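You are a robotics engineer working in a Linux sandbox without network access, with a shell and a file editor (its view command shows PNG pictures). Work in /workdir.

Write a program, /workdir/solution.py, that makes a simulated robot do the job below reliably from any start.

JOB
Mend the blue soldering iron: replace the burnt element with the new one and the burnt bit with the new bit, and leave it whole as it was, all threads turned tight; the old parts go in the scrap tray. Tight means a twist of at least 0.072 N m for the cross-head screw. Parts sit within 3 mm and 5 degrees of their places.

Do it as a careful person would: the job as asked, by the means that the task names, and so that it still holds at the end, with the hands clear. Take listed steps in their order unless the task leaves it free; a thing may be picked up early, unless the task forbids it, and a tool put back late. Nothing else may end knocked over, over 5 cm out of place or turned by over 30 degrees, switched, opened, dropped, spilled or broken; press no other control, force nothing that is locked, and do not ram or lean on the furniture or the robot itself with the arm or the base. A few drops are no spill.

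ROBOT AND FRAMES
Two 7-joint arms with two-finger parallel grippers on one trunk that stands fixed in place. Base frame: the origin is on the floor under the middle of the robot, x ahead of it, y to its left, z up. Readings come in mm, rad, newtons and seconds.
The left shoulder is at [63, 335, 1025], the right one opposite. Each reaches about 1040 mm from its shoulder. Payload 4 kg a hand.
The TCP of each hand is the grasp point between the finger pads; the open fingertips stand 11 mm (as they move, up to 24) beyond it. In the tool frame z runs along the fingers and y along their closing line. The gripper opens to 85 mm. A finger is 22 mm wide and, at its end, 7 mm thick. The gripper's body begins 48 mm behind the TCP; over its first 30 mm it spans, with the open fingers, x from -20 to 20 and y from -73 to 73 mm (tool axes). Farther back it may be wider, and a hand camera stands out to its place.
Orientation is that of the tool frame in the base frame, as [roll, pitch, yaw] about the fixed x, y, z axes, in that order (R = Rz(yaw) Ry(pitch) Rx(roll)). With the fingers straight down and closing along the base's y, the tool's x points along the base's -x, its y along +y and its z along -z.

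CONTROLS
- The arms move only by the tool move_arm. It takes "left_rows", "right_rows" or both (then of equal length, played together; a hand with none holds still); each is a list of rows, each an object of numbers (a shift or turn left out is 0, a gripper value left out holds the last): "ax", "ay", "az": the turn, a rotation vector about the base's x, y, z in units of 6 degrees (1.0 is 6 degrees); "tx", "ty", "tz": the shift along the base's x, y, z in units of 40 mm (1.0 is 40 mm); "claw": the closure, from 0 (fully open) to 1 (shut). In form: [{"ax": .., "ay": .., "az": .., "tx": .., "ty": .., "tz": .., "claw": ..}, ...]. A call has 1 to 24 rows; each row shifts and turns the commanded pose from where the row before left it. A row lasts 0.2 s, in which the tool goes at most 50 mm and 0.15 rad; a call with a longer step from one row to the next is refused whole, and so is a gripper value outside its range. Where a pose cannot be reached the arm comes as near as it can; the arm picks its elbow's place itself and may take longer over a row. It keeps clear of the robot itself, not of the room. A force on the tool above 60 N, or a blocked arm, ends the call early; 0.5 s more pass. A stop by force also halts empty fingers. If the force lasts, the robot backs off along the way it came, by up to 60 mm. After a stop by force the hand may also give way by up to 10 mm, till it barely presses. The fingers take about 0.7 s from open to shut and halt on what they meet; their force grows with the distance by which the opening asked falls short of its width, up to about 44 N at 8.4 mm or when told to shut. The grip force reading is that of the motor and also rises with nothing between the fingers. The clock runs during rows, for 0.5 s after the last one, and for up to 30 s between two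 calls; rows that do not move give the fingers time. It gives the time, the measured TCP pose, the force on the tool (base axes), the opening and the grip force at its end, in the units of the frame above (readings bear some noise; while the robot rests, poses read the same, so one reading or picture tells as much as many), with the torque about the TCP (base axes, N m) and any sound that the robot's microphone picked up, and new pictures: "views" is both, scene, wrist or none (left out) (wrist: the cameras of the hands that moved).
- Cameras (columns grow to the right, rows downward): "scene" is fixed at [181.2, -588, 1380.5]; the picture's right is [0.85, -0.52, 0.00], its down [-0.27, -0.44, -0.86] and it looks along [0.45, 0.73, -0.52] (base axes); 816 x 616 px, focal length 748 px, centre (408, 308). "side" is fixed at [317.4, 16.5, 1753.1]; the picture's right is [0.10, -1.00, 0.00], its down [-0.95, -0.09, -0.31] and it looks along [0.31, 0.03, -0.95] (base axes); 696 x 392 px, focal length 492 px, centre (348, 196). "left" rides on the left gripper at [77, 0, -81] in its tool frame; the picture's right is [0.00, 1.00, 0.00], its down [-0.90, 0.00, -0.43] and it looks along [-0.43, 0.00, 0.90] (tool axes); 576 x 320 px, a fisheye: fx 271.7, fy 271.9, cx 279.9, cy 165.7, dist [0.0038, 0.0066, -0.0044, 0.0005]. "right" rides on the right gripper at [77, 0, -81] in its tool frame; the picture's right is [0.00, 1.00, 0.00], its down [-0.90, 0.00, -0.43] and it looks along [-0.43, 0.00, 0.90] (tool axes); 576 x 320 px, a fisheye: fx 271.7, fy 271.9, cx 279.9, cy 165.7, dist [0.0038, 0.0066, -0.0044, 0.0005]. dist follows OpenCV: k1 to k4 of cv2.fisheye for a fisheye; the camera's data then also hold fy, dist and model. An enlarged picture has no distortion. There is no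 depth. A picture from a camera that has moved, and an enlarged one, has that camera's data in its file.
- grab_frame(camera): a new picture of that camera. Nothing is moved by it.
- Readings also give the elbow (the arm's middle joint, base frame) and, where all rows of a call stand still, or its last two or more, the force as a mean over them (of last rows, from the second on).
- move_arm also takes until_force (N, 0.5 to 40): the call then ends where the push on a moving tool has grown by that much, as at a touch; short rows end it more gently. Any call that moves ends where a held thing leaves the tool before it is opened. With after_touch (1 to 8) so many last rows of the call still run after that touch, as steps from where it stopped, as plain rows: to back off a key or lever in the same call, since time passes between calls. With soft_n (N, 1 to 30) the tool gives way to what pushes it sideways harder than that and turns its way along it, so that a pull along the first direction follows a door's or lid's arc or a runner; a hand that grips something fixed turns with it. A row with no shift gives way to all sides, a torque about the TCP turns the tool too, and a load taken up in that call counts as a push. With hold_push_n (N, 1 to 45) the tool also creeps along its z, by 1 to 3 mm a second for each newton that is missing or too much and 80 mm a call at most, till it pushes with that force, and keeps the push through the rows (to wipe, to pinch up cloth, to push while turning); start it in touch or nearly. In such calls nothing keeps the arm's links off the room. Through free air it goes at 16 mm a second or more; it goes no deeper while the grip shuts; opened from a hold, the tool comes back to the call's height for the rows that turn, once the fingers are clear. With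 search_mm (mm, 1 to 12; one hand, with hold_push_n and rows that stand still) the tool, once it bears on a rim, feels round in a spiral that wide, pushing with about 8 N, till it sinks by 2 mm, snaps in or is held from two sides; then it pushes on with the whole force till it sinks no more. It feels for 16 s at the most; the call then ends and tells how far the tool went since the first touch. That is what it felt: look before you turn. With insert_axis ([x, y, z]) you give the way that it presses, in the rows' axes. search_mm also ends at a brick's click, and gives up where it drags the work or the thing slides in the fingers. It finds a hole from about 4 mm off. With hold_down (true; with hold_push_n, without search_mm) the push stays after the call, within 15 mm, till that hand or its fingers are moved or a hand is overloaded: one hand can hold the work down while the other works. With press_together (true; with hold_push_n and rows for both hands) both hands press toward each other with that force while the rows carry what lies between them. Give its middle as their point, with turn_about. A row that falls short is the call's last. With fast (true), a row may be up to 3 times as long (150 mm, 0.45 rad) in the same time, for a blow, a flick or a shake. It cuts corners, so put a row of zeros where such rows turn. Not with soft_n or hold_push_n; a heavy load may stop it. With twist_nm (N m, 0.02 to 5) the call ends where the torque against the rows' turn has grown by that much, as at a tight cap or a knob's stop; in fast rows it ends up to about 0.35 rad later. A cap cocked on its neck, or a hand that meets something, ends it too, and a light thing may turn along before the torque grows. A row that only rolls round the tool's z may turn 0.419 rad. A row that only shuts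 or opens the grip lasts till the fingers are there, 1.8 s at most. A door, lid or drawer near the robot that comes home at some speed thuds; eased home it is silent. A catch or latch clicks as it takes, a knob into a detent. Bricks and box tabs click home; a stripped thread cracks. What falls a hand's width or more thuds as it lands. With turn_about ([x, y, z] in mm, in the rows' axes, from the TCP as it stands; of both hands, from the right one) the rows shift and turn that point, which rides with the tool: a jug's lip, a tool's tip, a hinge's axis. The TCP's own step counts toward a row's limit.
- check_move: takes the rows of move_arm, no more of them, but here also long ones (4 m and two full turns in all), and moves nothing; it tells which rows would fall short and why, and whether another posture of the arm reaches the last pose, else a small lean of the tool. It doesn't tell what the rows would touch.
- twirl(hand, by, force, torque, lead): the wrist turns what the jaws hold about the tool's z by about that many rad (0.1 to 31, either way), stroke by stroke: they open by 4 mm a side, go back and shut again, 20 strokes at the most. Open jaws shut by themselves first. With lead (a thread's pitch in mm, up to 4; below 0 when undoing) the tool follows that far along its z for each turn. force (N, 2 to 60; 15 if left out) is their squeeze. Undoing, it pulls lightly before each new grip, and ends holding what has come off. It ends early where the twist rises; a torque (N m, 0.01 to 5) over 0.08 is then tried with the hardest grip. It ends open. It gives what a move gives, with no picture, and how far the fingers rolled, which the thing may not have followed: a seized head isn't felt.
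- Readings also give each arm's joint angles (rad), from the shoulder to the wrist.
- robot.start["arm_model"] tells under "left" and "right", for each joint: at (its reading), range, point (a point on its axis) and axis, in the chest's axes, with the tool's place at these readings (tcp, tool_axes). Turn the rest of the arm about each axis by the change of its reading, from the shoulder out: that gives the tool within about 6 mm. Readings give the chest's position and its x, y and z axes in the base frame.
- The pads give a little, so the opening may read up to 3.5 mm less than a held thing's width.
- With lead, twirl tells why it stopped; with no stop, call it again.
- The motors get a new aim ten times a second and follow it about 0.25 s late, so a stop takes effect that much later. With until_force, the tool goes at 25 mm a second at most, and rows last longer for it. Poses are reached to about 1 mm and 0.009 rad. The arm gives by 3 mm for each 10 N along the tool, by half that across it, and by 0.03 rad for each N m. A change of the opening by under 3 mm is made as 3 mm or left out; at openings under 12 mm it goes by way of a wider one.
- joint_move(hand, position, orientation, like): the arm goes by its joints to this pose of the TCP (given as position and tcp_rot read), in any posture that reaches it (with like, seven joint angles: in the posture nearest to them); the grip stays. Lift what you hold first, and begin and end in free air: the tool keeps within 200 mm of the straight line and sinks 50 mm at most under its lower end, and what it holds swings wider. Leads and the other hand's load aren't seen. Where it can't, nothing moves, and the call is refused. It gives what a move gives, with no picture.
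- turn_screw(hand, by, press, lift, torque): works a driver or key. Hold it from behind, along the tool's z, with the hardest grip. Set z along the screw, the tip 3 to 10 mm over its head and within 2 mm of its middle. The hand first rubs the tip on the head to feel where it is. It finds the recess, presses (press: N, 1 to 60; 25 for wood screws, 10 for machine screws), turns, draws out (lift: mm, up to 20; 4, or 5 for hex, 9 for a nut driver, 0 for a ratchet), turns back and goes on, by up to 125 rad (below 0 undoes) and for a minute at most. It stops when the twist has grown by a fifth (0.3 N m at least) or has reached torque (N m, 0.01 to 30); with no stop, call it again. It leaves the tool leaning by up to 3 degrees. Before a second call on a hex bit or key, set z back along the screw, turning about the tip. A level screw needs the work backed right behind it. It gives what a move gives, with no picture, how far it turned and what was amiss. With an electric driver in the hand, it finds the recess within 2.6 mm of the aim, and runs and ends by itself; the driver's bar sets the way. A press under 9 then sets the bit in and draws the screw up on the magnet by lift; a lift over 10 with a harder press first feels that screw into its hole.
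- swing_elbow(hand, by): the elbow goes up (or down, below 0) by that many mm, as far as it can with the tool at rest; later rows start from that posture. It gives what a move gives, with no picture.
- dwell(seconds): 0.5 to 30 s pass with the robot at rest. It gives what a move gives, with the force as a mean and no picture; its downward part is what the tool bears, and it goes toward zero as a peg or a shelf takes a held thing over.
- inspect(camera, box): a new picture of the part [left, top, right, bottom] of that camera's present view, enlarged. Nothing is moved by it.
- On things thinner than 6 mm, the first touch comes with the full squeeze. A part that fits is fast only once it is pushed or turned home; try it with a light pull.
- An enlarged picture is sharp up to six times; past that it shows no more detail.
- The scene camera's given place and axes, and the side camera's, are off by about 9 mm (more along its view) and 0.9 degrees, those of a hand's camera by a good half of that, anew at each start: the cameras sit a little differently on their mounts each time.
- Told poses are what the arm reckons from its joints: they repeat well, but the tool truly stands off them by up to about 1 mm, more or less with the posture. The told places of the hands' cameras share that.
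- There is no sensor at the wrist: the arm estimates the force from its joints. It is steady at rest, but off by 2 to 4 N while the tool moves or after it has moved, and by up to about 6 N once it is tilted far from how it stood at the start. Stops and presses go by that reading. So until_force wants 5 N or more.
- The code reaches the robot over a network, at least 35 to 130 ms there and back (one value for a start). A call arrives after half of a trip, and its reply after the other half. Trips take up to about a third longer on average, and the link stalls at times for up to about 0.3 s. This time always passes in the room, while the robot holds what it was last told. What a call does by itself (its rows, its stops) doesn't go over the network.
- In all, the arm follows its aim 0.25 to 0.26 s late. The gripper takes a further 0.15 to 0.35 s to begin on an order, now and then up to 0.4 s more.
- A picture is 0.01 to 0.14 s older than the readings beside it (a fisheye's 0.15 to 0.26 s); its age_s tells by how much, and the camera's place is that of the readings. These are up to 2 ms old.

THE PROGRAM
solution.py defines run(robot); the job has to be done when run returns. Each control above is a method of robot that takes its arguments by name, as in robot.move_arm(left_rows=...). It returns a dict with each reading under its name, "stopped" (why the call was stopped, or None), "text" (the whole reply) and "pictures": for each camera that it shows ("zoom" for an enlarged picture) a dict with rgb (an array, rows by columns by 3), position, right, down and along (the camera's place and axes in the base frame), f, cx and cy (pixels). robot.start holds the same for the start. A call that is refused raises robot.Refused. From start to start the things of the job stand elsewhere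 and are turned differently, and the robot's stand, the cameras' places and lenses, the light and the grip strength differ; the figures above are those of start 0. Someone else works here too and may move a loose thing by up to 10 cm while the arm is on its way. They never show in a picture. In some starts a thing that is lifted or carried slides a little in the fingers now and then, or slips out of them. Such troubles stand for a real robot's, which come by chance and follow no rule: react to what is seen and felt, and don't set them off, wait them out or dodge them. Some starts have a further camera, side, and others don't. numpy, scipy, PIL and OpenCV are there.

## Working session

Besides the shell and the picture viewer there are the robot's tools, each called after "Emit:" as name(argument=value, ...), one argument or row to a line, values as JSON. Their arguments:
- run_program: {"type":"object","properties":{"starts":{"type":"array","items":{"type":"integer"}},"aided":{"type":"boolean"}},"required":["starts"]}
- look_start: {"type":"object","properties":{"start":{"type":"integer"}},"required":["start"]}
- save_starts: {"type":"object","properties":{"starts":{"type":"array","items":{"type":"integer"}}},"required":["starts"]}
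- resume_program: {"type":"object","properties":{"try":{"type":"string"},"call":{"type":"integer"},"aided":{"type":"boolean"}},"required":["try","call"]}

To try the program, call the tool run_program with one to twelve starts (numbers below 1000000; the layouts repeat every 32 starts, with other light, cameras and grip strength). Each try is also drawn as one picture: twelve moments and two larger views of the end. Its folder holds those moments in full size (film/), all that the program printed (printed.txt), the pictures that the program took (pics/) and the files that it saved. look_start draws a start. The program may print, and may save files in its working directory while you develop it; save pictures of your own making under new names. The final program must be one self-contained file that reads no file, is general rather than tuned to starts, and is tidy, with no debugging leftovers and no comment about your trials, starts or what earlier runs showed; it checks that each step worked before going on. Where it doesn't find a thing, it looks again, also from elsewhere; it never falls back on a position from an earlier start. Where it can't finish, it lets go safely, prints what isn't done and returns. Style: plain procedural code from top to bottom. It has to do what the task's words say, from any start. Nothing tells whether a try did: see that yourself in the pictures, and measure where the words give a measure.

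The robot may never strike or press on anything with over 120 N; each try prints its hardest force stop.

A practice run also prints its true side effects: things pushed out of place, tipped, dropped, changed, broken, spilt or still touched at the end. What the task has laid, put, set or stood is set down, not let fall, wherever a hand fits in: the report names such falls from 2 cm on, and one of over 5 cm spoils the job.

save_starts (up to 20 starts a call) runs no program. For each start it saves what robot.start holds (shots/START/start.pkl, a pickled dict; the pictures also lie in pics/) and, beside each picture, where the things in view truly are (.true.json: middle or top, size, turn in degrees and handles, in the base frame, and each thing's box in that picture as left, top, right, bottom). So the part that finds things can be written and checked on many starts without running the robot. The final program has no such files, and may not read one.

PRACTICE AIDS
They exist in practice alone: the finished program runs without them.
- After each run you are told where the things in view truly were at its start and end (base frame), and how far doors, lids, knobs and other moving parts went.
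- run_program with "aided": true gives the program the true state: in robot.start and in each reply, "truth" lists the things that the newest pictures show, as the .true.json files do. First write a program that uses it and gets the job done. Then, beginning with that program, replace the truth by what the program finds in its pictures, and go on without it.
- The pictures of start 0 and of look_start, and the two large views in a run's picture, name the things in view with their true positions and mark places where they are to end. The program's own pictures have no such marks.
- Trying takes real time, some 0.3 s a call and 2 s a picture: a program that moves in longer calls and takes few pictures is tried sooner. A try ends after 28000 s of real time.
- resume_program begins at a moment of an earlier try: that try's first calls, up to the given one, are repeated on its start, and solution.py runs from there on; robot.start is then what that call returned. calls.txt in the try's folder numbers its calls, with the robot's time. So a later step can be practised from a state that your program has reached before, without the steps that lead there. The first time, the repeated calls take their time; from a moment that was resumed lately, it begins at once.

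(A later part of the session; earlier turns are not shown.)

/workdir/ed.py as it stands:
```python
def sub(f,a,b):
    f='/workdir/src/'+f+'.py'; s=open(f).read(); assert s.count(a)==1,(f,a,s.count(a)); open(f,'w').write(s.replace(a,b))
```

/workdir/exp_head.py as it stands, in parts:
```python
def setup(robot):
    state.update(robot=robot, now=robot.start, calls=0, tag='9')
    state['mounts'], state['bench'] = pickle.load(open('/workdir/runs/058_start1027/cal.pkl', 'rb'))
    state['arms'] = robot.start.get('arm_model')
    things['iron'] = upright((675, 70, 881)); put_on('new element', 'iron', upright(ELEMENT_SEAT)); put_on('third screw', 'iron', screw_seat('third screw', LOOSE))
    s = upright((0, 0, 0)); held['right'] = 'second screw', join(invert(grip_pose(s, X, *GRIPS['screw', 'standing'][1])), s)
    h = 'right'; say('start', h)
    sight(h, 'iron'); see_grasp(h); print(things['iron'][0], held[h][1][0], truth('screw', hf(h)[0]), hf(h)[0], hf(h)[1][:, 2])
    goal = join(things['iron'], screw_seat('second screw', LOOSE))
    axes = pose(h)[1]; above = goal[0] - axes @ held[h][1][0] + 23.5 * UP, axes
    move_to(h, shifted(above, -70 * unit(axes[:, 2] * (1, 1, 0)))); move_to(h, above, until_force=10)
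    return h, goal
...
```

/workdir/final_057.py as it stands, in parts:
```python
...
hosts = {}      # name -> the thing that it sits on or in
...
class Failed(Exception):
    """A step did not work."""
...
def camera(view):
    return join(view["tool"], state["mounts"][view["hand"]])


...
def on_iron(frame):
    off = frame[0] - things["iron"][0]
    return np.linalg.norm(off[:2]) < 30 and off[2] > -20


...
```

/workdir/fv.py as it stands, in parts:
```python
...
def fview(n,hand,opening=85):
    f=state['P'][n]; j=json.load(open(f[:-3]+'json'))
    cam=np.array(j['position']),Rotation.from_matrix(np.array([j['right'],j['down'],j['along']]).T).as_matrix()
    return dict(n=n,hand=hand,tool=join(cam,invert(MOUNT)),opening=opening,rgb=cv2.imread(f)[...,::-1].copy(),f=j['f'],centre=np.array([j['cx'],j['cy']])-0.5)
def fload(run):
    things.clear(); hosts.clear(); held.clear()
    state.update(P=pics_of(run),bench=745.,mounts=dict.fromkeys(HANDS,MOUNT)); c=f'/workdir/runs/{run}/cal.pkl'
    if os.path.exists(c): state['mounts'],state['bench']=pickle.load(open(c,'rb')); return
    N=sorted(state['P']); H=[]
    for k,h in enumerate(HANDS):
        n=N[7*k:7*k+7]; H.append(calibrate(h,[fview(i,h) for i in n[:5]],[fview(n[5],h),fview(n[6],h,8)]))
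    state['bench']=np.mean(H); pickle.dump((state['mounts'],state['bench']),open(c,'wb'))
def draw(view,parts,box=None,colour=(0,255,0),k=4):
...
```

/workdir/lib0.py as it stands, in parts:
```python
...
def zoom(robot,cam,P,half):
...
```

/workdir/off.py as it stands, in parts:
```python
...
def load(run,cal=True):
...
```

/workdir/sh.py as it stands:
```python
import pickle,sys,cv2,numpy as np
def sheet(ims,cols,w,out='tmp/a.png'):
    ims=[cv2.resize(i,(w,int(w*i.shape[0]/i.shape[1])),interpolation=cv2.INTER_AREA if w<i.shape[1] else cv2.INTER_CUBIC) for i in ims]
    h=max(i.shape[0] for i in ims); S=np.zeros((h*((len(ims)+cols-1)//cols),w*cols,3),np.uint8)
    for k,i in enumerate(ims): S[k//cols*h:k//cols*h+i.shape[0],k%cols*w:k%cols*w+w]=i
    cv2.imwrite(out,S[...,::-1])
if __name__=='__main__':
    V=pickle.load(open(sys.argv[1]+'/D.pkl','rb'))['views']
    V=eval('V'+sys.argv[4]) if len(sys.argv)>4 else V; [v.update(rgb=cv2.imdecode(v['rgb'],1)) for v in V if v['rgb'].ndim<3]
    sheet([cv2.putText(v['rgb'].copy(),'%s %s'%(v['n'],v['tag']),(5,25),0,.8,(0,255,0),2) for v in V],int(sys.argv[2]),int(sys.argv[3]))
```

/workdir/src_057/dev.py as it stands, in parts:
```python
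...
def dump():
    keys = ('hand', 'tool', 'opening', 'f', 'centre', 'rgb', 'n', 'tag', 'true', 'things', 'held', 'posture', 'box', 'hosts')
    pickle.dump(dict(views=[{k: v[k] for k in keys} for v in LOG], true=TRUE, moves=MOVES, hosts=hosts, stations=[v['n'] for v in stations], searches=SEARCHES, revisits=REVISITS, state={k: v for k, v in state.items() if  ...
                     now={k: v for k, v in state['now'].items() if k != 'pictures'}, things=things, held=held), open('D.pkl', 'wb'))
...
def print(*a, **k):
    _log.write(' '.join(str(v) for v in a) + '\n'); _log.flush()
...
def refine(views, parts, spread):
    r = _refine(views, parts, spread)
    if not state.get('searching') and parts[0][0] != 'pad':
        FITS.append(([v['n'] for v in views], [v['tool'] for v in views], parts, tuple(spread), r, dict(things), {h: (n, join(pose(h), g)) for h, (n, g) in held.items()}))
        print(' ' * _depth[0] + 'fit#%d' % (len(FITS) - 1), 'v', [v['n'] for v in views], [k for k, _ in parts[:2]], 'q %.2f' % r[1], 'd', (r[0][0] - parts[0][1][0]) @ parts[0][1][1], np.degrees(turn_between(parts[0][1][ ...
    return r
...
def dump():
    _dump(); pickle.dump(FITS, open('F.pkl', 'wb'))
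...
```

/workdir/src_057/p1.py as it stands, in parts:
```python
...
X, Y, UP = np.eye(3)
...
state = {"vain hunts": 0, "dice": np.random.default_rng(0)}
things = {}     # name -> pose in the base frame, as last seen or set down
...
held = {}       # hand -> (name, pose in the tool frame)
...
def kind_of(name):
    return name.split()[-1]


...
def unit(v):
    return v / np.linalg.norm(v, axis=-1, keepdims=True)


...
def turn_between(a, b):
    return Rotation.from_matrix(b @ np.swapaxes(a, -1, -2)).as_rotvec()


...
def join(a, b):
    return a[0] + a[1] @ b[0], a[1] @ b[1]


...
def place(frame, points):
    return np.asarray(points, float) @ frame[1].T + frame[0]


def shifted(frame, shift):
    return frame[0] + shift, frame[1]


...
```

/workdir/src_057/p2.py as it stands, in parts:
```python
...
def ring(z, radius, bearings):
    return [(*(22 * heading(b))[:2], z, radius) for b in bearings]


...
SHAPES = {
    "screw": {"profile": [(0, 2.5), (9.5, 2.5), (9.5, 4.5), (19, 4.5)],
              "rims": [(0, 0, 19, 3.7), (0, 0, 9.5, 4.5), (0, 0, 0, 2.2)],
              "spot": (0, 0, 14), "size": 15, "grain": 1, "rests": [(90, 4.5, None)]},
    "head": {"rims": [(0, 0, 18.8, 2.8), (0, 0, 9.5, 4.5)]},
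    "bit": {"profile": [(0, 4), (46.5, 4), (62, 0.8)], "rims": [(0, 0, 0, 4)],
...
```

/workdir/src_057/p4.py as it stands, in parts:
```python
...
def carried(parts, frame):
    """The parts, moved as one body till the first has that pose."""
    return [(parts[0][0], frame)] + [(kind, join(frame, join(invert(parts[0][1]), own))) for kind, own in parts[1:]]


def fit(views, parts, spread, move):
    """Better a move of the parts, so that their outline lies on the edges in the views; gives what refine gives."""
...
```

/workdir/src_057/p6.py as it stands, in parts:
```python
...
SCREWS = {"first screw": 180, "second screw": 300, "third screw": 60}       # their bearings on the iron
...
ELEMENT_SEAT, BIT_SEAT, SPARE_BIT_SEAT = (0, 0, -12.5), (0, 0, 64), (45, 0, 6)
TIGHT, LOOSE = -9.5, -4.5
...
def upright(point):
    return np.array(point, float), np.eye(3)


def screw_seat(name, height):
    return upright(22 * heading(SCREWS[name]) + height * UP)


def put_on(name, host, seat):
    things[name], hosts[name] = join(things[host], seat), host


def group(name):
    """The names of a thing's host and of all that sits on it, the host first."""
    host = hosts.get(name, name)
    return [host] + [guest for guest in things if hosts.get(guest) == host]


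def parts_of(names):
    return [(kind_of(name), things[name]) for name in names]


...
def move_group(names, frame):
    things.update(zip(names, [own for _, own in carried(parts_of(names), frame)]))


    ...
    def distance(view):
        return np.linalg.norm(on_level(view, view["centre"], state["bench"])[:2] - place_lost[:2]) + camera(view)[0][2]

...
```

```bash
cd /workdir && cp final_057.py solution.py; r=$(ls -td runs/* | head -1); echo $r; grep -v "fit#" $r/log.txt | cut -c1-230
```

```text
runs/059_start1027
start c 0 t 1452.3 right [694.  -39.2 941.9] F [-1.3 -2.9  0. ] M [ 0.12  0.08 -0.39] w 9.0 q [-0.2   1.29 -0.77  0.74 -0.42  1.34  1.76]
INSPECT HAS NO READINGS
[675.06  71.89 879.49] [-22.07  -0.07  28.53] TRUE [691.0, -22.0, 920.0] [911.0, 930.0] tilt 0 yaw -178.0 [690.99 -22.51 910.07] [ 0. -0.  1.]
above grasp [-0.   -0.05  0.2 ] [0.   0.23 0.  ] w 9.0 29.1 TRUE [686.0, 53.0, 909.0] [899.0, 918.0] tilt 0 yaw -178.0 est foot [685.83  53.2  898.67]
   STOP 11 move_arm stopped in row 5 (right hand): TOUCH
LAND 0 0 2 6 from [-0.1  -0.03  7.31] to [-0.13  0.    7.21] dF [-0.44 -0.38 -0.8 ] TRUE [686.0, 53.0, 892.0] [882.0, 902.0] tilt 1 yaw -177.0
down grasp [-0.04 -0.04  0.12] [0.   0.04 0.  ] w 9.0 28.7 TRUE [686.0, 53.0, 892.0] [882.0, 902.0] tilt 1 yaw -177.0 est foot [686.14  52.74 882.2 ]
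up grasp [-0.2  -0.02 -0.03] [ 0.   -0.05  0.  ] w 9.0 28.7 TRUE [685.0, 53.0, 899.0] [890.0, 909.0] tilt 0 yaw -177.0 est foot [685.52  52.39 889.39]
   STOP 20 move_arm stopped in row 5 (right hand): TOUCH
LAND 1.3 0 2 6 from [ 1.3  -0.77  7.11] to [1.12 0.39 7.34] dF [-0.26  1.99 -0.3 ] TRUE [686.0, 55.0, 892.0] [883.0, 902.0] tilt 1 yaw -178.0
down grasp [ 0.02 -0.06  0.2 ] [0.01 0.22 0.01] w 9.0 29.0 TRUE [686.0, 55.0, 892.0] [883.0, 902.0] tilt 1 yaw -178.0 est foot [686.31  54.04 882.34]
up grasp [ 0.03 -0.05  0.24] [0.   0.33 0.01] w 9.0 29.0 TRUE [686.0, 55.0, 899.0] [889.0, 908.0] tilt 0 yaw -178.0 est foot [686.02  54.84 888.65]
   STOP 27 move_arm stopped in row 4 (right hand): TOUCH
LAND -1.3 0 2 6 from [-1.45  0.04  7.06] to [-1.94 -0.46  2.02] dF [ 0.72  0.54 -4.8 ] TRUE [686.0, 51.0, 887.0] [877.0, 896.0] tilt 0 yaw -175.0
down grasp [-0.26 -0.04 -0.04] [0.   0.16 0.  ] w 9.0 28.5 TRUE [687.0, 51.0, 891.0] [881.0, 900.0] tilt 0 yaw -175.0 est foot [686.01  50.88 877.02]
up grasp [0. 0. 0.] [0. 0. 0.] w 9.0 28.6 TRUE [686.0, 51.0, 901.0] [891.0, 911.0] tilt 0 yaw -175.0 est foot [685.85  51.25 891.05]
   STOP 36 move_arm stopped in row 4 (right hand): TOUCH
LAND -1.3 1.3 2 6 from [-1.05  1.78  6.96] to [-1.24  1.71  6.96] dF [-0.26 -0.25  0.3 ] TRUE [688.0, 52.0, 892.0] [882.0, 902.0] tilt 0 yaw -175.0
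down grasp [-0.25 -0.03 -0.07] [0.   0.08 0.  ] w 9.0 29.1 TRUE [688.0, 52.0, 892.0] [882.0, 902.0] tilt 0 yaw -175.0 est foot [688.02  51.94 881.95]
up grasp [-0.26 -0.03 -0.03] [0.   0.17 0.  ] w 9.0 28.9 TRUE [688.0, 52.0, 899.0] [890.0, 909.0] tilt 0 yaw -175.0 est foot [687.98  52.06 889.35]
   STOP 44 move_arm stopped in row 6 (right hand): TOUCH
LAND -1.3 -1.3 2 6 from [-1.11 -1.28  7.16] to [-1.53 -0.26  1.93] dF [ 0.17  1.35 -0.1 ] TRUE [686.0, 51.0, 887.0] [877.0, 896.0] tilt 0 yaw -173.0
down grasp [-0.4  -0.02 -0.18] [0.  0.1 0. ] w 9.0 28.3 TRUE [686.0, 51.0, 887.0] [877.0, 896.0] tilt 0 yaw -173.0 est foot [686.12  51.31 876.92]
up grasp [-1.1   0.09 -0.98] [-0.01 -0.35 -0.01] w 9.0 29.2 TRUE [685.0, 52.0, 899.0] [890.0, 909.0] tilt 0 yaw -174.0 est foot [684.62  52.26 889.4 ]
```

```bash
cd /workdir && grep "fit#" runs/059_start1027/log.txt | head -3; cat runs/058_start1027/pics/$(ls runs/058_start1027/pics | grep zoom.json | sed -n 30p); echo; cat > t_e5.py <<'E'
exec(open('/workdir/fv.py').read())
for run,ns in (('059_start1027',range(0,15)),('053_start1010',(632,640,641,650,656,663,664,687,695,704,705,716)),('053_start1011',(645,646,655,669,670,692,707,708,719))):
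    D=pickle.load(open(f'runs/{run}/D.pkl','rb'))
    F=sorted(glob.glob(f'/workdir/runs/{run}/pics/*zoom.png'),key=lambda f:int(os.path.basename(f).split('_')[0]))
    print(run,len(F),len(D['views']))
    state['P']=dict(zip([v['n'] for v in D['views']],F[-len(D['views']):]))
    M={m[0]:m[1] for m in D['moves']}
    for v in D['views']:
        if v['n'] in ns:
            t=fview(v['n'],v['hand'])['tool']; p=(0,0,125)
            print(v['n'],v['hand'],M.get(v['n']-1),'json-reading',t[0]-v['tool'][0],np.degrees(turn_between(v['tool'][1],t[1])),'at 125:',place(t,p)-place(v['tool'],p))
E
python t_e5.py
```

```text
fit#0 v [1] ['iron', 'element'] q 0.75 d [ 0.06  1.89 -1.51] [-0.   -0.    0.17]
fit#1 v [2] ['pivot', 'screw'] q 0.67 d [-0.24 -0.06  0.12] [0.01 0.34 0.01]
fit#2 v [2] ['pivot', 'screw'] q 0.39 d [0.04 0.28 0.87] [-0.03  1.49 -0.04]
{"position": [538.9, 236.9, 1000.5], "right": [-0.8007, -0.599, 0.0003], "down": [-0.599, 0.8007, 0.0095], "along": [-0.006, 0.0074, -1.0], "f": 881.6, "cx": 316.0, "cy": 427.5, "age_s": 0.154}
059_start1027 13 13
1 right None json-reading [ 0.49 -0.51  0.86] [ 0.02 -0.02 -0.13] at 125: [ 0.75 -0.45  0.89]
2 right None json-reading [ 0.66 -0.67  0.93] [-0.01 -0.05 -0.14] at 125: [ 0.99 -0.63  0.89]
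5 right move_arm json-reading [ 0.38 -0.55  0.84] [ 0.   -0.06 -0.01] at 125: [ 0.45 -0.54  0.82]
12 right move_arm json-reading [ 0.38 -0.59  0.51] [-0.09 -0.05 -0.09] at 125: [ 0.61 -0.64  0.31]
14 right move_arm json-reading [ 0.75 -0.5   0.46] [-0.03 -0.01 -0.04] at 125: [ 0.84 -0.52  0.39]
053_start1010 0 191Traceback (most recent call last):
  File "/workdir/t_e5.py", line 10, in <module>
    t=fview(v['n'],v['hand'])['tool']; p=(0,0,125)
      ~~~~~^^^^^^^^^^^^^^^^^^
  File "<string>", line 12, in fview
KeyError: 632
```

```bash
cd /workdir && cat > t_e6.py <<'E'
exec(open('/workdir/fv.py').read())
from sh import sheet
fload('058_start1027')
D=pickle.load(open(f'runs/059_start1027/D.pkl','rb'))
v=D['views'][0]; v['rgb']=cv2.imdecode(v['rgb'],1)
print(v['true'].get('new element'), v['box'], v['f'], v['centre'])
things['iron']=upright((675,70,881.5)); put_on('new element','iron',upright(ELEMENT_SEAT)); put_on('third screw','iron',screw_seat('third screw',LOOSE))
P=parts_of(group('iron')); c=things['iron'][0]
f,q=refine([v],P,(2,2,2,0,0,0.7)); print(f[0],q)
for name,parts in (('iron only',P[:1]),('el only',P[1:2]),('both',P[:2])):
    g,q=refine([v],parts,(2,2,2,0,0,0.7)); print(name,g[0]-parts[0][1][0],q)
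sheet([draw(v,P,box=(c,215),k=3),draw(v,carried(P,f),box=(c,215),k=3)],2,1000)
E
python t_e6.py
```

```text
[{'name': 'new element', 'centre': [675.0, 70.0, 918.0], 'size': [60.0, 60.0, 99.0], 'yaw': 150.0, 'tilt': 0, 'foot_top_z': [869.0, 968.0]}] [223.18  79.85 344.26 200.92] 1227.6 [269.5 414.6]
[675.22  70.24 880.95] 0.7808723059372232
iron only [-0.01  0.26  0.89] 0.5879582006105061
el only [ 0.28  0.02 -0.24] 0.8165125133991885
both [ 0.2   0.58 -0.84] 0.681472942674526
```

View /workdir/tmp/a.png

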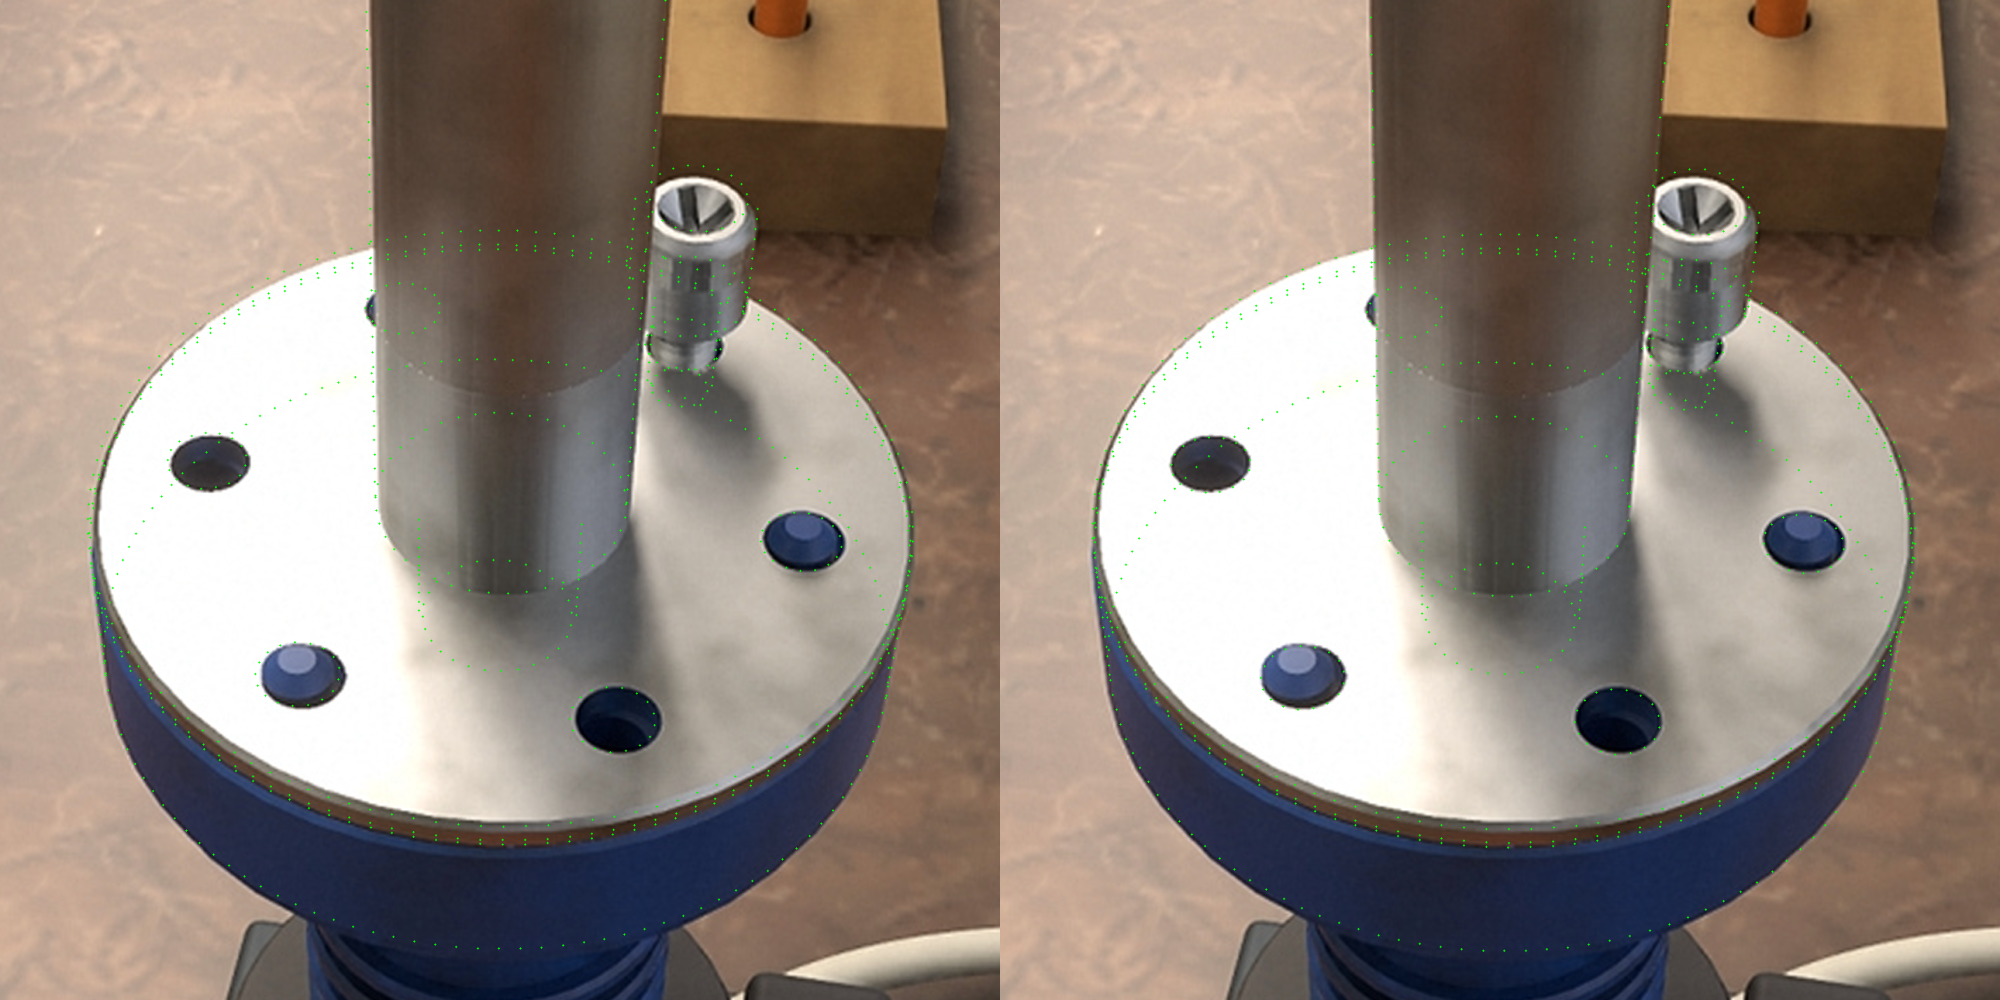

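```bash
cd /workdir && cat > t_e7.py <<'E'
exec(open('/workdir/fv.py').read())
if not os.path.exists('tmp/ins2.pkl'):
    R=[r for r in pickle.load(open('tmp/ins.pkl','rb')) if r['step']>=7 and r['ok']]; last=None
    for r in R:
        if r['run']!=last: D=pickle.load(open('runs/%s/D.pkl'%r['run'],'rb')); last=r['run']; V={v['n']:v for v in D['views']}
        r['v']=V[r['n']-1]; r['g']=V[r['n']]; r['mounts']=D['state']['mounts']; r['bench']=D['state']['bench']
    pickle.dump(R,open('tmp/ins2.pkl','wb'))
R=[r for r in pickle.load(open('tmp/ins2.pkl','rb')) if r['kind']=='screw']
SHAPES['holes']={'rims':ring(0,2.9,range(0,360,60))}
SHAPES['holes2']={'rims':ring(0,2.9,range(0,360,60))*2}
SHAPES['holes3']={'rims':ring(0,2.85,range(0,360,60))*3+[(0,0,0,9.0)]}
def pose(h): return state['tool']
out={}
for r in R:
    v=r['v']; v['rgb']=cv2.imdecode(v['rgb'],1) if v['rgb'].ndim<3 else v['rgb']; h=r['hand']
    state.update(mounts=r['mounts'],bench=r['bench'],tool=v['tool']); things.clear(); things.update({k:f for k,f in r['g']['things'].items() if kind_of(k) in SHAPES}); held.clear(); held.update(v['held'])
    name=held[h][0]; A=v['tool'][1]; B=np.array([unit(A[:,2]*(1,1,0)),A[:,1],UP]); seat=screw_seat(name,LOOSE)
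    old=join(things['iron'],seat)[0]; line=[r['run'],r['step'],h,r['end'].round(1)]; out.setdefault('old',[]).append(r['end'])
    for k in ('holes','holes2','holes3'):
        f,q=refine([v],[(k,things['iron'])],(1.5,1.5,1.5,0,0,0.7)); e=r['end']-B@(join(f,seat)[0]-old); out.setdefault(k,[]).append(e)
        if k!='holes2': line+=[e.round(1),round(q,2)]
    print(*line)
S=np.array([r['step'] for r in R])
for k,E in out.items():
    E=np.array(E); print(k,E.mean(0),E.std(0),[E[S==s].mean(0) for s in (8,9,10)])
E
time python t_e7.py
```

```text
027_start3 8 left [1.3 0.5 0.2] [ 1.2  0.5 -0.2] 0.73 [ 1.5  0.5 -0.3] 0.72
027_start3 9 right [0.2 0.2 0.5] [0.1 0.2 0.4] 0.82 [0.2 0.2 0.3] 0.75
027_start3 10 right [-0.8 -0.1 -0.9] [-0.8 -0.1 -0.9] 0 [-0.7 -0.1 -1. ] 0.68
028_start0 8 left [-0.5  0.3  0.5] [-0.5  0.3  0.3] 0.77 [-0.3  0.4  0.2] 0.69
028_start0 9 right [ 0.3  0.2 -0.4] [-0.   0.2 -0.7] 0.81 [ 0.3  0.2 -0.4] 0
028_start0 10 right [-0.9  0.4  1. ] [-0.9  0.4  1. ] 0 [-0.9  0.4  1. ] 0
028_start1 8 left [-0.2  0.1 -0.7] [-0.2 -0.1 -0.9] 0.89 [-0.1 -0.1 -1. ] 0.79
028_start1 9 right [-0.1  0.5 -0.3] [-0.3  0.3 -0.5] 0.8 [-0.3  0.3 -0.5] 0.72
028_start1 10 left [-0.2  0.3 -0.5] [-0.2  0.3 -0.6] 0.71 [-0.1  0.2 -0.6] 0.68
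028_start2 8 left [ 1.4  0.3 -0.6] [ 1.5  0.2 -0.9] 0.75 [ 1.7  0.2 -1.1] 0.7
028_start2 9 right [-0.2 -0.  -0.2] [-0.1 -0.  -0.4] 0.74 [ 0.2 -0.  -0.7] 0.68
028_start5 8 left [-0.6  0.3  0.2] [-0.6  0.1 -0. ] 0.77 [-0.3  0.1 -0.2] 0.67
028_start5 9 right [ 0.2 -0.4  0.9] [ 0.5 -0.4  0.6] 0.67 [ 1.4 -0.5 -0.1] 0.72
028_start5 10 right [-0.3  0.3  2.1] [-0.3  0.3  2.1] 0 [-0.1 -0.   1.6] 0.72
030_start38 8 left [-3.  -1.   1.4] [-2.5 -1.   1. ] 0.82 [-1.7 -1.   0.1] 0.73
030_start38 9 right [-1.4  0.5  0.5] [-0.9  0.6  0.4] 0.68 [ 0.1  0.7 -0.3] 0.69
030_start38 10 left [-1.6  1.   1.1] [-1.2  0.9  1. ] 0.7 [-1.6  1.   1.1] 0
030_start48 8 left [-0.4  0.2 -0.3] [-0.6  0.  -0.4] 0.88 [-0.5 -0.  -0.5] 0.81
030_start48 9 right [-0.8  0.2  0.5] [-0.5  0.3  0.2] 0.78 [-0.1  0.3 -0.2] 0.76
030_start48 10 right [-0.3 -0.4 -0.9] [ 0.2 -0.4 -1.3] 0.65 [ 0.7 -0.4 -1.7] 0.7
031_start21 8 left [ 0.5  0.3 -0.7] [ 0.8 -0.2  0.5] 0.5 [ 0.7 -0.1  0.6] 0.38
031_start21 10 right [ 1.1  0.1 -1.4] [ 1.5  0.3 -0.3] 0.35 [ 1.3  0.4 -0.2] 0.28
031_start4 9 right [ 0.1  0.  -0.8] [ 0.1  0.1 -1. ] 0.72 [ 0.2  0.1 -1. ] 0.7
031_start4 10 left [-0.4 -0.3  0.2] [-0.5 -0.1  0. ] 0.66 [-0.6 -0.1  0.1] 0.69
033_start18 8 left [ 0.9  0.7 -1.3] [ 0.9  0.6 -1.3] 0.71 [ 1.   0.5 -1.3] 0.63
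033_start18 10 left [ 0.4  0.1 -0.2] [ 0.3  0.2 -0.6] 0.7 [ 0.5  0.2 -0.6] 0.58
033_start26 9 right [-0.2  0.3  2.3] [0.3 0.2 2. ] 0.81 [1.2 0.2 1.1] 0.81
034_start3 8 left [ 0.1  0.3 -0.9] [ 0.2  0.3 -1. ] 0.63 [ 0.5  0.3 -1.1] 0.56
034_start3 9 right [ 0.5  0.  -1.1] [ 0.5  0.2 -1.3] 0.69 [ 0.7  0.2 -1.3] 0.56
034_start3 10 left [ 0.8  0.1 -0.2] [ 0.7  0.2 -0.3] 0.58 [ 0.8  0.2 -0.3] 0.54
034_start5 8 left [-0.9  0.1 -0.3] [-0.7 -0.1 -0.1] 0.71 [-0.5 -0.1 -0.2] 0.59
034_start5 9 right [-1.1  0.5 -0.4] [-1.2  0.2 -0.4] 0.69 [-1.3  0.2 -0.3] 0.56
034_start5 11 left [-1.5 -0.5  0.3] [-1.3 -0.2  0.1] 0.58 [-0.9 -0.2 -0. ] 0.56
053_start1010 8 left [0.1 0.4 0.3] [0.  0.5 0.1] 0.79 [0.2 0.5 0. ] 0.66
053_start1010 9 right [-1.2 -0.1  0. ] [-1.1 -0.1 -0.4] 0.71 [-0.5 -0.1 -0.8] 0.7
053_start1010 10 left [ 0.1 -0.2 -0.5] [ 0.  -0.1 -0.8] 0.75 [ 0.1 -0.2 -0.5] 0
053_start1011 8 left [-0.4  0.2  0.2] [-0.5  0.1  0.1] 0.89 [-0.5  0.1  0.1] 0.84
053_start1011 9 right [-1.5  0.5  0.8] [-0.9  0.5  0.5] 0.82 [-0.3  0.5 -0.2] 0.74
053_start1011 10 left [-0.4 -0.2 -0.9] [-0.3 -0.2 -1. ] 0.71 [-0.1 -0.2 -1.1] 0.69
053_start25 8 left [ 0.3  0.4 -1.5] [ 0.4  0.5 -1.8] 0.76 [ 0.6  0.6 -2. ] 0.72
053_start25 9 right [-0.3  0.1  0.2] [-0.   0.1 -0.2] 0.72 [ 0.4  0.1 -0.5] 0.7
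053_start25 10 right [-0.  -0.4  1.2] [-0.1 -0.3  0.8] 0.84 [ 0.1 -0.3  0.7] 0.78
053_start30 8 left [-0.2  0.5 -0.5] [-0.4  0.5 -0.8] 0.74 [-0.2  0.5 -0.9] 0.69
053_start30 9 right [-1.3 -0.8  0.9] [-1.1 -0.5  0.7] 0.72 [-0.6 -0.4  0.4] 0.71
053_start30 10 left [ 0.4 -0.  -0.5] [ 0.4 -0.  -0.5] 0 [ 0.4 -0.  -0.5] 0
old [-0.27  0.13 -0.01] [0.83 0.38 0.85] [array([-0.1 ,  0.25, -0.26]), array([-0.45,  0.12,  0.23]), array([-0.16,  0.05, -0.02])]
holes [-0.17  0.12 -0.15] [0.77 0.34 0.82] [array([-0.05,  0.15, -0.36]), array([-0.3 ,  0.13, -0.01]), array([-0.08,  0.09, -0.09])]
holes2 [-0.08  0.12 -0.23] [0.74 0.34 0.78] [array([ 0.01,  0.15, -0.41]), array([-0.15,  0.14, -0.15]), array([-0.03,  0.11, -0.14])]
holes3 [ 0.06  0.12 -0.32] [0.76 0.35 0.73] [array([ 0.14,  0.15, -0.5 ]), array([ 0.1 ,  0.14, -0.3 ]), array([-0.01,  0.08, -0.15])]
real	0m12.382s
user	0m10.574s
sys	0m1.573s
```

```bash
cd /workdir && cat > t_e8.py <<'E'
exec(open('/workdir/fv.py').read())
R=[r for r in pickle.load(open('tmp/ins2.pkl','rb')) if r['kind']=='screw']
D=pickle.load(open(f'runs/059_start1027/D.pkl','rb'))
R.append(dict(run='059',step=9,hand='right',v=D['views'][0],g=D['views'][1],mounts=D['state']['mounts'],bench=740,end=np.array([-1.75,-0.35,2.0]),lows=[1,1]))
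SHAPES['h']={'rims':ring(0,2.9,range(0,360,60))}
SHAPES['h85']={'rims':ring(0,2.8,range(0,360,60))}
def pose(h): return state['tool']
out={}
for r in R:
    v=r['v']; v['rgb']=cv2.imdecode(v['rgb'],1) if v['rgb'].ndim<3 else v['rgb']; h=r['hand']
    state.update(mounts=r['mounts'],bench=r['bench'],tool=v['tool']); things.clear(); things.update({k:f for k,f in r['g']['things'].items() if kind_of(k) in SHAPES}); held.clear(); held.update(v['held'])
    name=held[h][0]; A=v['tool'][1]; B=np.array([unit(A[:,2]*(1,1,0)),A[:,1],UP]); seat=screw_seat(name,LOOSE)
    I=things['iron']; true=join(upright((round((I[0][0]-25)/50)*50+25,round((I[0][1]-20)/50)*50+20,881.7)),seat)[0]
    old=join(I,seat)[0]; line=[r['run'],r['step'],len(r['lows']),r['end'].round(1),(B@(true-old)).round(1)]; out.setdefault('old',[]).append(np.r_[r['end'],B@(true-old)])
    for k,s in (('h',3),('h',6),('h',15),('h85',15)):
        f,q=fit([v],[(k,shifted(I,0.3*UP))],np.array((s,s,s,1e-5,1e-5,0.03)),np.zeros(6)); new=join(f,seat)[0]; e=r['end']-B@(new-old); out.setdefault((k,s),[]).append(np.r_[e,B@(true-new)])
        if (k,s)==('h',15): line+=['|',e.round(1),(B@(true-new)).round(1),round(q,2)]
    print(*line)
S=np.array([r['step'] for r in R]); miss=np.array([len(r['lows'])>0 for r in R])
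for k,E in out.items():
    E=np.array(E); print(k,E.mean(0),E.std(0),[E[S==s].mean(0)[[0,3]] for s in (8,9,10)],'missed rms',np.sqrt((E[miss,:2]**2).mean(0)))
E
python t_e8.py
```

```text
027_start3 8 1 [1.3 0.5 0.2] [ 1.5  0.7 -0.1] | [ 1.5  0.5 -0.3] [ 1.7  0.7 -0.6] 0.74
027_start3 9 0 [0.2 0.2 0.5] [ 0.4  0.3 -0.5] | [0.2 0.2 0.3] [ 0.4  0.3 -0.7] 0.84
027_start3 10 2 [-0.8 -0.1 -0.9] [ 0.2  0.4 -1.4] | [-0.7 -0.1 -1. ] [ 0.3  0.5 -1.5] 0.66
028_start0 8 0 [-0.5  0.3  0.5] [-0.6  0.2 -0.1] | [-0.3  0.3  0.2] [-0.4  0.2 -0.5] 0.79
028_start0 9 0 [ 0.3  0.2 -0.4] [-1.2  1.7  0.6] | [-0.2  0.2 -0.6] [-1.6  1.7  0.5] 0.81
028_start0 10 2 [-0.9  0.4  1. ] [0.3 0.7 1.1] | [-0.4  0.6  0.2] [0.8 0.8 0.3] 0.69
028_start1 8 0 [-0.2  0.1 -0.7] [-0.7  0.2 -0.8] | [-0.1 -0.1 -1. ] [-0.6  0.1 -1.1] 0.89
028_start1 9 0 [-0.1  0.5 -0.3] [ 0.   0.8 -0.8] | [-0.3  0.3 -0.5] [-0.2  0.6 -0.9] 0.78
028_start1 10 0 [-0.2  0.3 -0.5] [ 0.5 -0.1 -1. ] | [-0.2  0.2 -0.6] [ 0.6 -0.2 -1.1] 0.69
028_start2 8 0 [ 1.4  0.3 -0.6] [ 0.5  0.7 -1.3] | [ 1.7  0.2 -1.1] [ 0.9  0.6 -1.9] 0.75
028_start2 9 0 [-0.2 -0.  -0.2] [-0.6  0.3 -0.2] | [ 0.3 -0.  -0.8] [-0.1  0.3 -0.8] 0.76
028_start5 8 0 [-0.6  0.3  0.2] [-1.  -0.2  0.5] | [-0.3  0.1 -0.2] [-0.6 -0.4  0.1] 0.76
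028_start5 9 0 [ 0.2 -0.4  0.9] [-1.4  0.1  2.2] | [ 2.5 -0.4 -1.1] [1.  0.1 0.3] 0.75
028_start5 10 0 [-0.3  0.3  2.1] [-0.7  0.9  1.3] | [ 0.1 -0.1  1.4] [-0.3  0.5  0.6] 0.76
030_start38 8 4 [-3.  -1.   1.4] [-1.3 -0.5  1.4] | [-1.2 -1.  -0.4] [ 0.5 -0.5 -0.3] 0.8
030_start38 9 2 [-1.4  0.5  0.5] [-2.   0.3  0.9] | [ 1.   0.6 -1.1] [ 0.4  0.4 -0.8] 0.7
030_start38 10 2 [-1.6  1.   1.1] [-2.5  0.9  0.8] | [-0.  1.  0.] [-0.9  0.9 -0.3] 0.71
030_start48 8 0 [-0.4  0.2 -0.3] [-0.3  0.  -0.5] | [-0.6 -0.  -0.4] [-0.6 -0.2 -0.6] 0.88
030_start48 9 0 [-0.8  0.2  0.5] [-0.8 -0.   0.5] | [ 0.1  0.3 -0.5] [ 0.   0.1 -0.5] 0.8
030_start48 10 0 [-0.3 -0.4 -0.9] [-1.6 -0.5  0.1] | [ 1.3 -0.4 -2.2] [-0.1 -0.5 -1.2] 0.65
031_start21 8 0 [ 0.5  0.3 -0.7] [-0.1  0.2 -0.3] | [ 0.  -0.2 -1. ] [-0.6 -0.3 -0.6] 0.2
031_start21 10 0 [ 1.1  0.1 -1.4] [0.4 0.5 0.2] | [-2.3 -0.  -0.6] [-3.   0.3  1. ] 0.2
031_start4 9 0 [ 0.1  0.  -0.8] [ 0.5  0.  -1.1] | [ 0.   0.1 -0.9] [ 0.4  0.1 -1.2] 0.7
031_start4 10 0 [-0.4 -0.3  0.2] [-0.1 -0.1 -0.3] | [-0.9 -0.1  0.2] [-0.6  0.1 -0.3] 0.65
033_start18 8 0 [ 0.9  0.7 -1.3] [ 0.8  1.3 -1.1] | [ 0.9  0.5 -1.3] [ 0.8  1.1 -1.1] 0.7
033_start18 10 0 [ 0.4  0.1 -0.2] [-1.   0.3 -0.7] | [ 0.5  0.1 -0.6] [-0.8  0.3 -1.1] 0.7
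033_start26 9 0 [-0.2  0.3  2.3] [-1.4 -1.1 -0.7] | [1.8 0.2 0.4] [ 0.6 -1.2 -2.6] 0.85
034_start3 8 0 [ 0.1  0.3 -0.9] [-0.8  0.1 -0.8] | [ 0.5  0.3 -1.1] [-0.5  0.  -1. ] 0.64
034_start3 9 0 [ 0.5  0.  -1.1] [-0.8  0.1 -0.5] | [ 0.4  0.2 -1.2] [-1.   0.4 -0.6] 0.69
034_start3 10 0 [ 0.8  0.1 -0.2] [ 0.1 -0.2 -0.6] | [ 0.8  0.2 -0.4] [ 0.1 -0.1 -0.7] 0.59
034_start5 8 0 [-0.9  0.1 -0.3] [-0.3 -0.6 -1.3] | [-0.6 -0.1 -0.2] [-0.  -0.8 -1.2] 0.71
034_start5 9 2 [-1.1  0.5 -0.4] [ 0.3  0.9 -1. ] | [-1.7  0.2 -0.1] [-0.4  0.6 -0.8] 0.69
034_start5 11 2 [-1.5 -0.5  0.3] [-2.  -0.1  0. ] | [-0.1 -0.2 -0.4] [-0.6  0.2 -0.6] 0.58
053_start1010 8 0 [0.1 0.4 0.3] [-0.7  0.4  0.9] | [ 0.3  0.5 -0.1] [-0.6  0.4  0.5] 0.79
053_start1010 9 2 [-1.2 -0.1  0. ] [-0.6  0.1 -0.9] | [-0.3 -0.1 -1.1] [ 0.4  0.1 -2. ] 0.72
053_start1010 10 0 [ 0.1 -0.2 -0.5] [-1.3 -0.3  0.6] | [ 0.3 -0.1 -1.1] [-1.1 -0.2 -0.1] 0.77
053_start1011 8 0 [-0.4  0.2  0.2] [ 0.4  0.5 -0.3] | [-0.5  0.1  0.2] [ 0.3  0.4 -0.4] 0.89
053_start1011 9 2 [-1.5  0.5  0.8] [-2.   0.5  0.1] | [ 0.2  0.5 -0.7] [-0.3  0.4 -1.3] 0.8
053_start1011 10 0 [-0.4 -0.2 -0.9] [-0.7  0.6 -0.5] | [-0.1 -0.2 -1.2] [-0.4  0.6 -0.8] 0.7
053_start25 8 0 [ 0.3  0.4 -1.5] [-0.5  0.4 -1.7] | [ 0.8  0.6 -2.1] [ 0.   0.6 -2.3] 0.77
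053_start25 9 0 [-0.3  0.1  0.2] [-0.2  0.2  0.1] | [ 0.6  0.1 -0.7] [ 0.6  0.3 -0.9] 0.73
053_start25 10 0 [-0.  -0.4  1.2] [-0.1 -0.3  0.1] | [ 0.2 -0.3  0.5] [ 0.2 -0.2 -0.6] 0.84
053_start30 8 0 [-0.2  0.5 -0.5] [-0.1  0.5 -0.5] | [-0.2  0.5 -0.9] [-0.1  0.5 -1. ] 0.75
053_start30 9 2 [-1.3 -0.8  0.9] [-1.9 -0.4  0.6] | [-0.2 -0.3 -0.1] [-0.8  0.  -0.4] 0.8
053_start30 10 0 [ 0.4 -0.  -0.5] [ 0.2  0.4 -0.1] | [ 0.6  0.5 -1.1] [ 0.3  0.9 -0.7] 0.68
059 9 2 [-1.8 -0.4  2. ] [-1.9 -0.4  2.2] | [-0.1 -0.3  0.3] [-0.2 -0.4  0.5] 0.84
old [-0.3   0.12  0.03 -0.54  0.22 -0.1 ] [0.85 0.38 0.89 0.87 0.51 0.89] [array([-0.1 , -0.21]), array([-0.53, -0.84]), array([-0.16, -0.45])] missed rms [1.55 0.59]
('h', 3) [ 0.05  0.11 -0.44 -0.2   0.21 -0.58] [0.71 0.35 0.72 0.62 0.51 0.71] [array([ 0.07, -0.03]), array([ 0.05, -0.27]), array([ 0.07, -0.22])] missed rms [0.88 0.54]
('h', 6) [ 0.14  0.11 -0.53 -0.1   0.21 -0.67] [0.74 0.35 0.69 0.62 0.51 0.69] [array([ 0.1, -0. ]), array([ 0.2 , -0.11]), array([ 0.14, -0.16])] missed rms [0.83 0.54]
('h', 15) [ 0.11  0.11 -0.54 -0.13  0.22 -0.68] [0.85 0.34 0.67 0.76 0.51 0.73] [array([0.11, 0.01]), array([ 0.27, -0.05]), array([-0.04, -0.34])] missed rms [0.83 0.53]
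('h85', 15) [ 0.36  0.12 -0.69  0.12  0.22 -0.83] [0.87 0.36 0.67 0.75 0.52 0.74] [array([0.43, 0.33]), array([0.51, 0.19]), array([ 0.13, -0.16])] missed rms [0.82 0.57]
```

```bash
cd /workdir && python - <<'E'
import glob,re
for f in sorted(glob.glob('runs/0[2-5]*/log.txt')):
    for blk in open(f).read().split('=== step')[1:]:
        n=blk.count('HUNTED')
        if n>2: print(f.split('/')[1],blk.split('call')[0],n,'GAVE UP' if 'GAVE UP' in blk else 'ok')
E
python - <<'E'
from ed import sub
sub('p2','''    "leaflet": {},
    "pivot": {},''','''    "holes": {"rims": ring(0, 2.9, range(0, 360, 60))},
    "leaflet": {},
    "pivot": {},''')
sub('p6','''def sight(hand, name, rise=0):''','''def fit_holes(view, frame):
    """Better the iron's pose by the flange's holes alone; the bevelled rim has several edges and blurs the distance."""
    found, quality = fit([view], [("holes", shifted(frame, 0.3 * UP))], np.array((5, 5, 5, 1e-5, 1e-5, 0.03)), np.zeros(6))
    return found if quality > 0.5 else frame


def sight(hand, name, rise=0):''')
sub('p6','''(2, 2, 2, 0, 0, 0.7))
    else:''','''(2, 2, 2, 0, 0, 0.7))
        if hand in held and held[hand][0] in SCREWS:
            frame = fit_holes(view, frame)
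    else:''')
E
grep -n "behind_part" src/*.py
```

```text
029_start27  8 putting in the third screw  17 GAVE UP
030_start30  4 taking out the second screw  7 ok
031_start28  6 scrapping the burnt element  4 ok
031_start9  1 scrapping the burnt bit  4 GAVE UP
031_start9  7 fitting the new element  3 GAVE UP
032_start13  1 scrapping the burnt bit  8 ok
032_start13  6 scrapping the burnt element  3 ok
032_start13  12 fitting the new bit  16 GAVE UP
032_start18  9 putting in the second screw  16 GAVE UP
032_start26  8 putting in the third screw  7 GAVE UP
032_start26  9 putting in the second screw  16 GAVE UP
032_start26  10 putting in the first screw  9 GAVE UP
032_start26  12 fitting the new bit  6 GAVE UP
032_start7  1 scrapping the burnt bit  21 GAVE UP
032_start7  6 scrapping the burnt element  7 ok
034_start16  2 undoing the screws  8 GAVE UP
034_start3  7 fitting the new element  3 ok
050_start1002  2 undoing the screws  12 GAVE UP
src/p4.py:58:def behind_part(view, points, kind, frame):
src/p4.py:121:                shown &= ~behind_part(view, points, kind, f)
```

```bash
cd /workdir && cp src_057/p6.py src/p6.py && python - <<'E'
from ed import sub
sub('p6','''def sight(hand, name, rise=0):''','''def measure_holes(view):
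    """Place the iron by the flange's holes alone; the bevelled rim shows several edges, which blur the distance."""
    guess = shifted(things["iron"], unit(camera(view)[0] - things["iron"][0]))
    frame, quality = fit([view], [("holes", guess)], np.array((5, 5, 5, 1e-5, 1e-5, 0.03)), np.zeros(6))
    if quality > 0.5:
        move_group(group("iron"), frame)


def sight(hand, name, rise=0):''')
sub('p6','''    move_group(names, frame)
    return view
''','''    move_group(names, frame)
    if names[0] == "iron" and hand in held and held[hand][0] in SCREWS:
        measure_holes(view)
    return view
''')
sub('p6','''    """Find a thing anywhere on the bench."""
''','''    """Find a thing anywhere on the bench."""
    if state["vain hunts"] >= 12:
        raise Failed("the search for the %s was given up" % name)
''')
sub('p9','''    """Do a step, with up to six tries; tell whether it worked."""
''','''    """Do a step, with up to six tries; tell whether it worked."""
    state["vain hunts"] = 0
''')
sub('p7','(0, 1.3 * forward, -1.3 * forward,','(0, -1.3 * forward, 1.3 * forward,')
sub('p7','max(2.4, depth / 3','max(2, depth / 3')
E
cat > t_e9.py <<'E'
exec(open('/workdir/fv.py').read())
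R=[r for r in pickle.load(open('tmp/ins2.pkl','rb')) if r['kind']=='screw']
D=pickle.load(open(f'runs/059_start1027/D.pkl','rb'))
R.append(dict(run='059',step=9,hand='right',v=D['views'][0],g=D['views'][1],mounts=D['state']['mounts'],bench=740,end=np.array([-1.75,-0.35,2.0]),lows=[1,1]))
def pose(h): return state['tool']
_fit=fit
def fit(v,p,*a):
    r=_fit(v,p,*a); state['q']=p[0][0],round(float(r[1]),2); return r
E=[];Q=[]
for r in R:
    v=r['v']; v['rgb']=cv2.imdecode(v['rgb'],1) if v['rgb'].ndim<3 else v['rgb']; h=r['hand']
    state.update(mounts=r['mounts'],bench=r['bench'],tool=v['tool']); things.clear(); things.update({k:f for k,f in v['things'].items() if kind_of(k) in SHAPES}); held.clear(); held.update(v['held'])
    hosts.clear(); hosts.update(v.get('hosts') or {n:'iron' for n in things if n!='iron' and on_iron(things[n])})
    name=held[h][0]; A=v['tool'][1]; B=np.array([unit(A[:,2]*(1,1,0)),A[:,1],UP]); seat=screw_seat(name,LOOSE)
    I=r['g']['things']['iron']; true=join(upright((round((I[0][0]-25)/50)*50+25,round((I[0][1]-20)/50)*50+20,881.7)),seat)[0]
    old=join(I,seat)[0]; look=lambda *a:v; assert sight(h,'iron'); new=join(things['iron'],seat)[0]
    E.append(np.r_[r['end']-B@(new-old),B@(true-new)]); Q.append(state['q'][1])
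E=np.array(E); miss=np.array([len(r['lows'])>0 for r in R]); print(Q); print(E.mean(0),E.std(0),np.sqrt((E[miss,:2]**2).mean(0)),E[-1],E[:,2].max())
E
python t_e9.py; diff <(cat src/p[1-9].py) final_057.py
```

```text
[0.73, 0.83, 0.66, 0.79, 0.81, 0.72, 0.89, 0.78, 0.71, 0.75, 0.76, 0.75, 0.73, 0.76, 0.8, 0.7, 0.71, 0.88, 0.8, 0.65, 0.17, 0.4, 0.7, 0.67, 0.7, 0.69, 0.86, 0.64, 0.68, 0.59, 0.71, 0.69, 0.58, 0.79, 0.72, 0.77, 0.89, 0.8, 0.7, 0.77, 0.73, 0.84, 0.74, 0.78, 0.68, 0.84]
[ 0.25  0.13 -0.58  0.01  0.23 -0.72] [0.74 0.34 0.68 0.61 0.5  0.7 ] [0.77 0.54] [-0.19 -0.31  0.38 -0.3  -0.41  0.59] 1.372312282569169
450d449
<     "holes": {"rims": ring(0, 2.9, range(0, 360, 60))},
1024,1031d1022
< def measure_holes(view):
<     """Place the iron by the flange's holes alone; the bevelled rim shows several edges, which blur the distance."""
<     guess = shifted(things["iron"], unit(camera(view)[0] - things["iron"][0]))
<     frame, quality = fit([view], [("holes", guess)], np.array((5, 5, 5, 1e-5, 1e-5, 0.03)), np.zeros(6))
<     if quality > 0.5:
<         move_group(group("iron"), frame)
< 
< 
1054,1055d1044
<     if names[0] == "iron" and hand in held and held[hand][0] in SCREWS:
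<         measure_holes(view)
1173,1174d1161
<     if state["vain hunts"] >= 12:
<         raise Failed("the search for the %s was given up" % name)
1440c1427
<     for off in (0, -1.3 * forward, 1.3 * forward, 1.3 * across, -1.3 * across):
---
>     for off in (0, 1.3 * forward, -1.3 * forward, 1.3 * across, -1.3 * across):
1450c1437
<         if -9 < short() < max(2, depth / 3, depth - 7):
---
>         if -9 < short() < max(2.4, depth / 3, depth - 7):
1861d1847
<     state["vain hunts"] = 0
```

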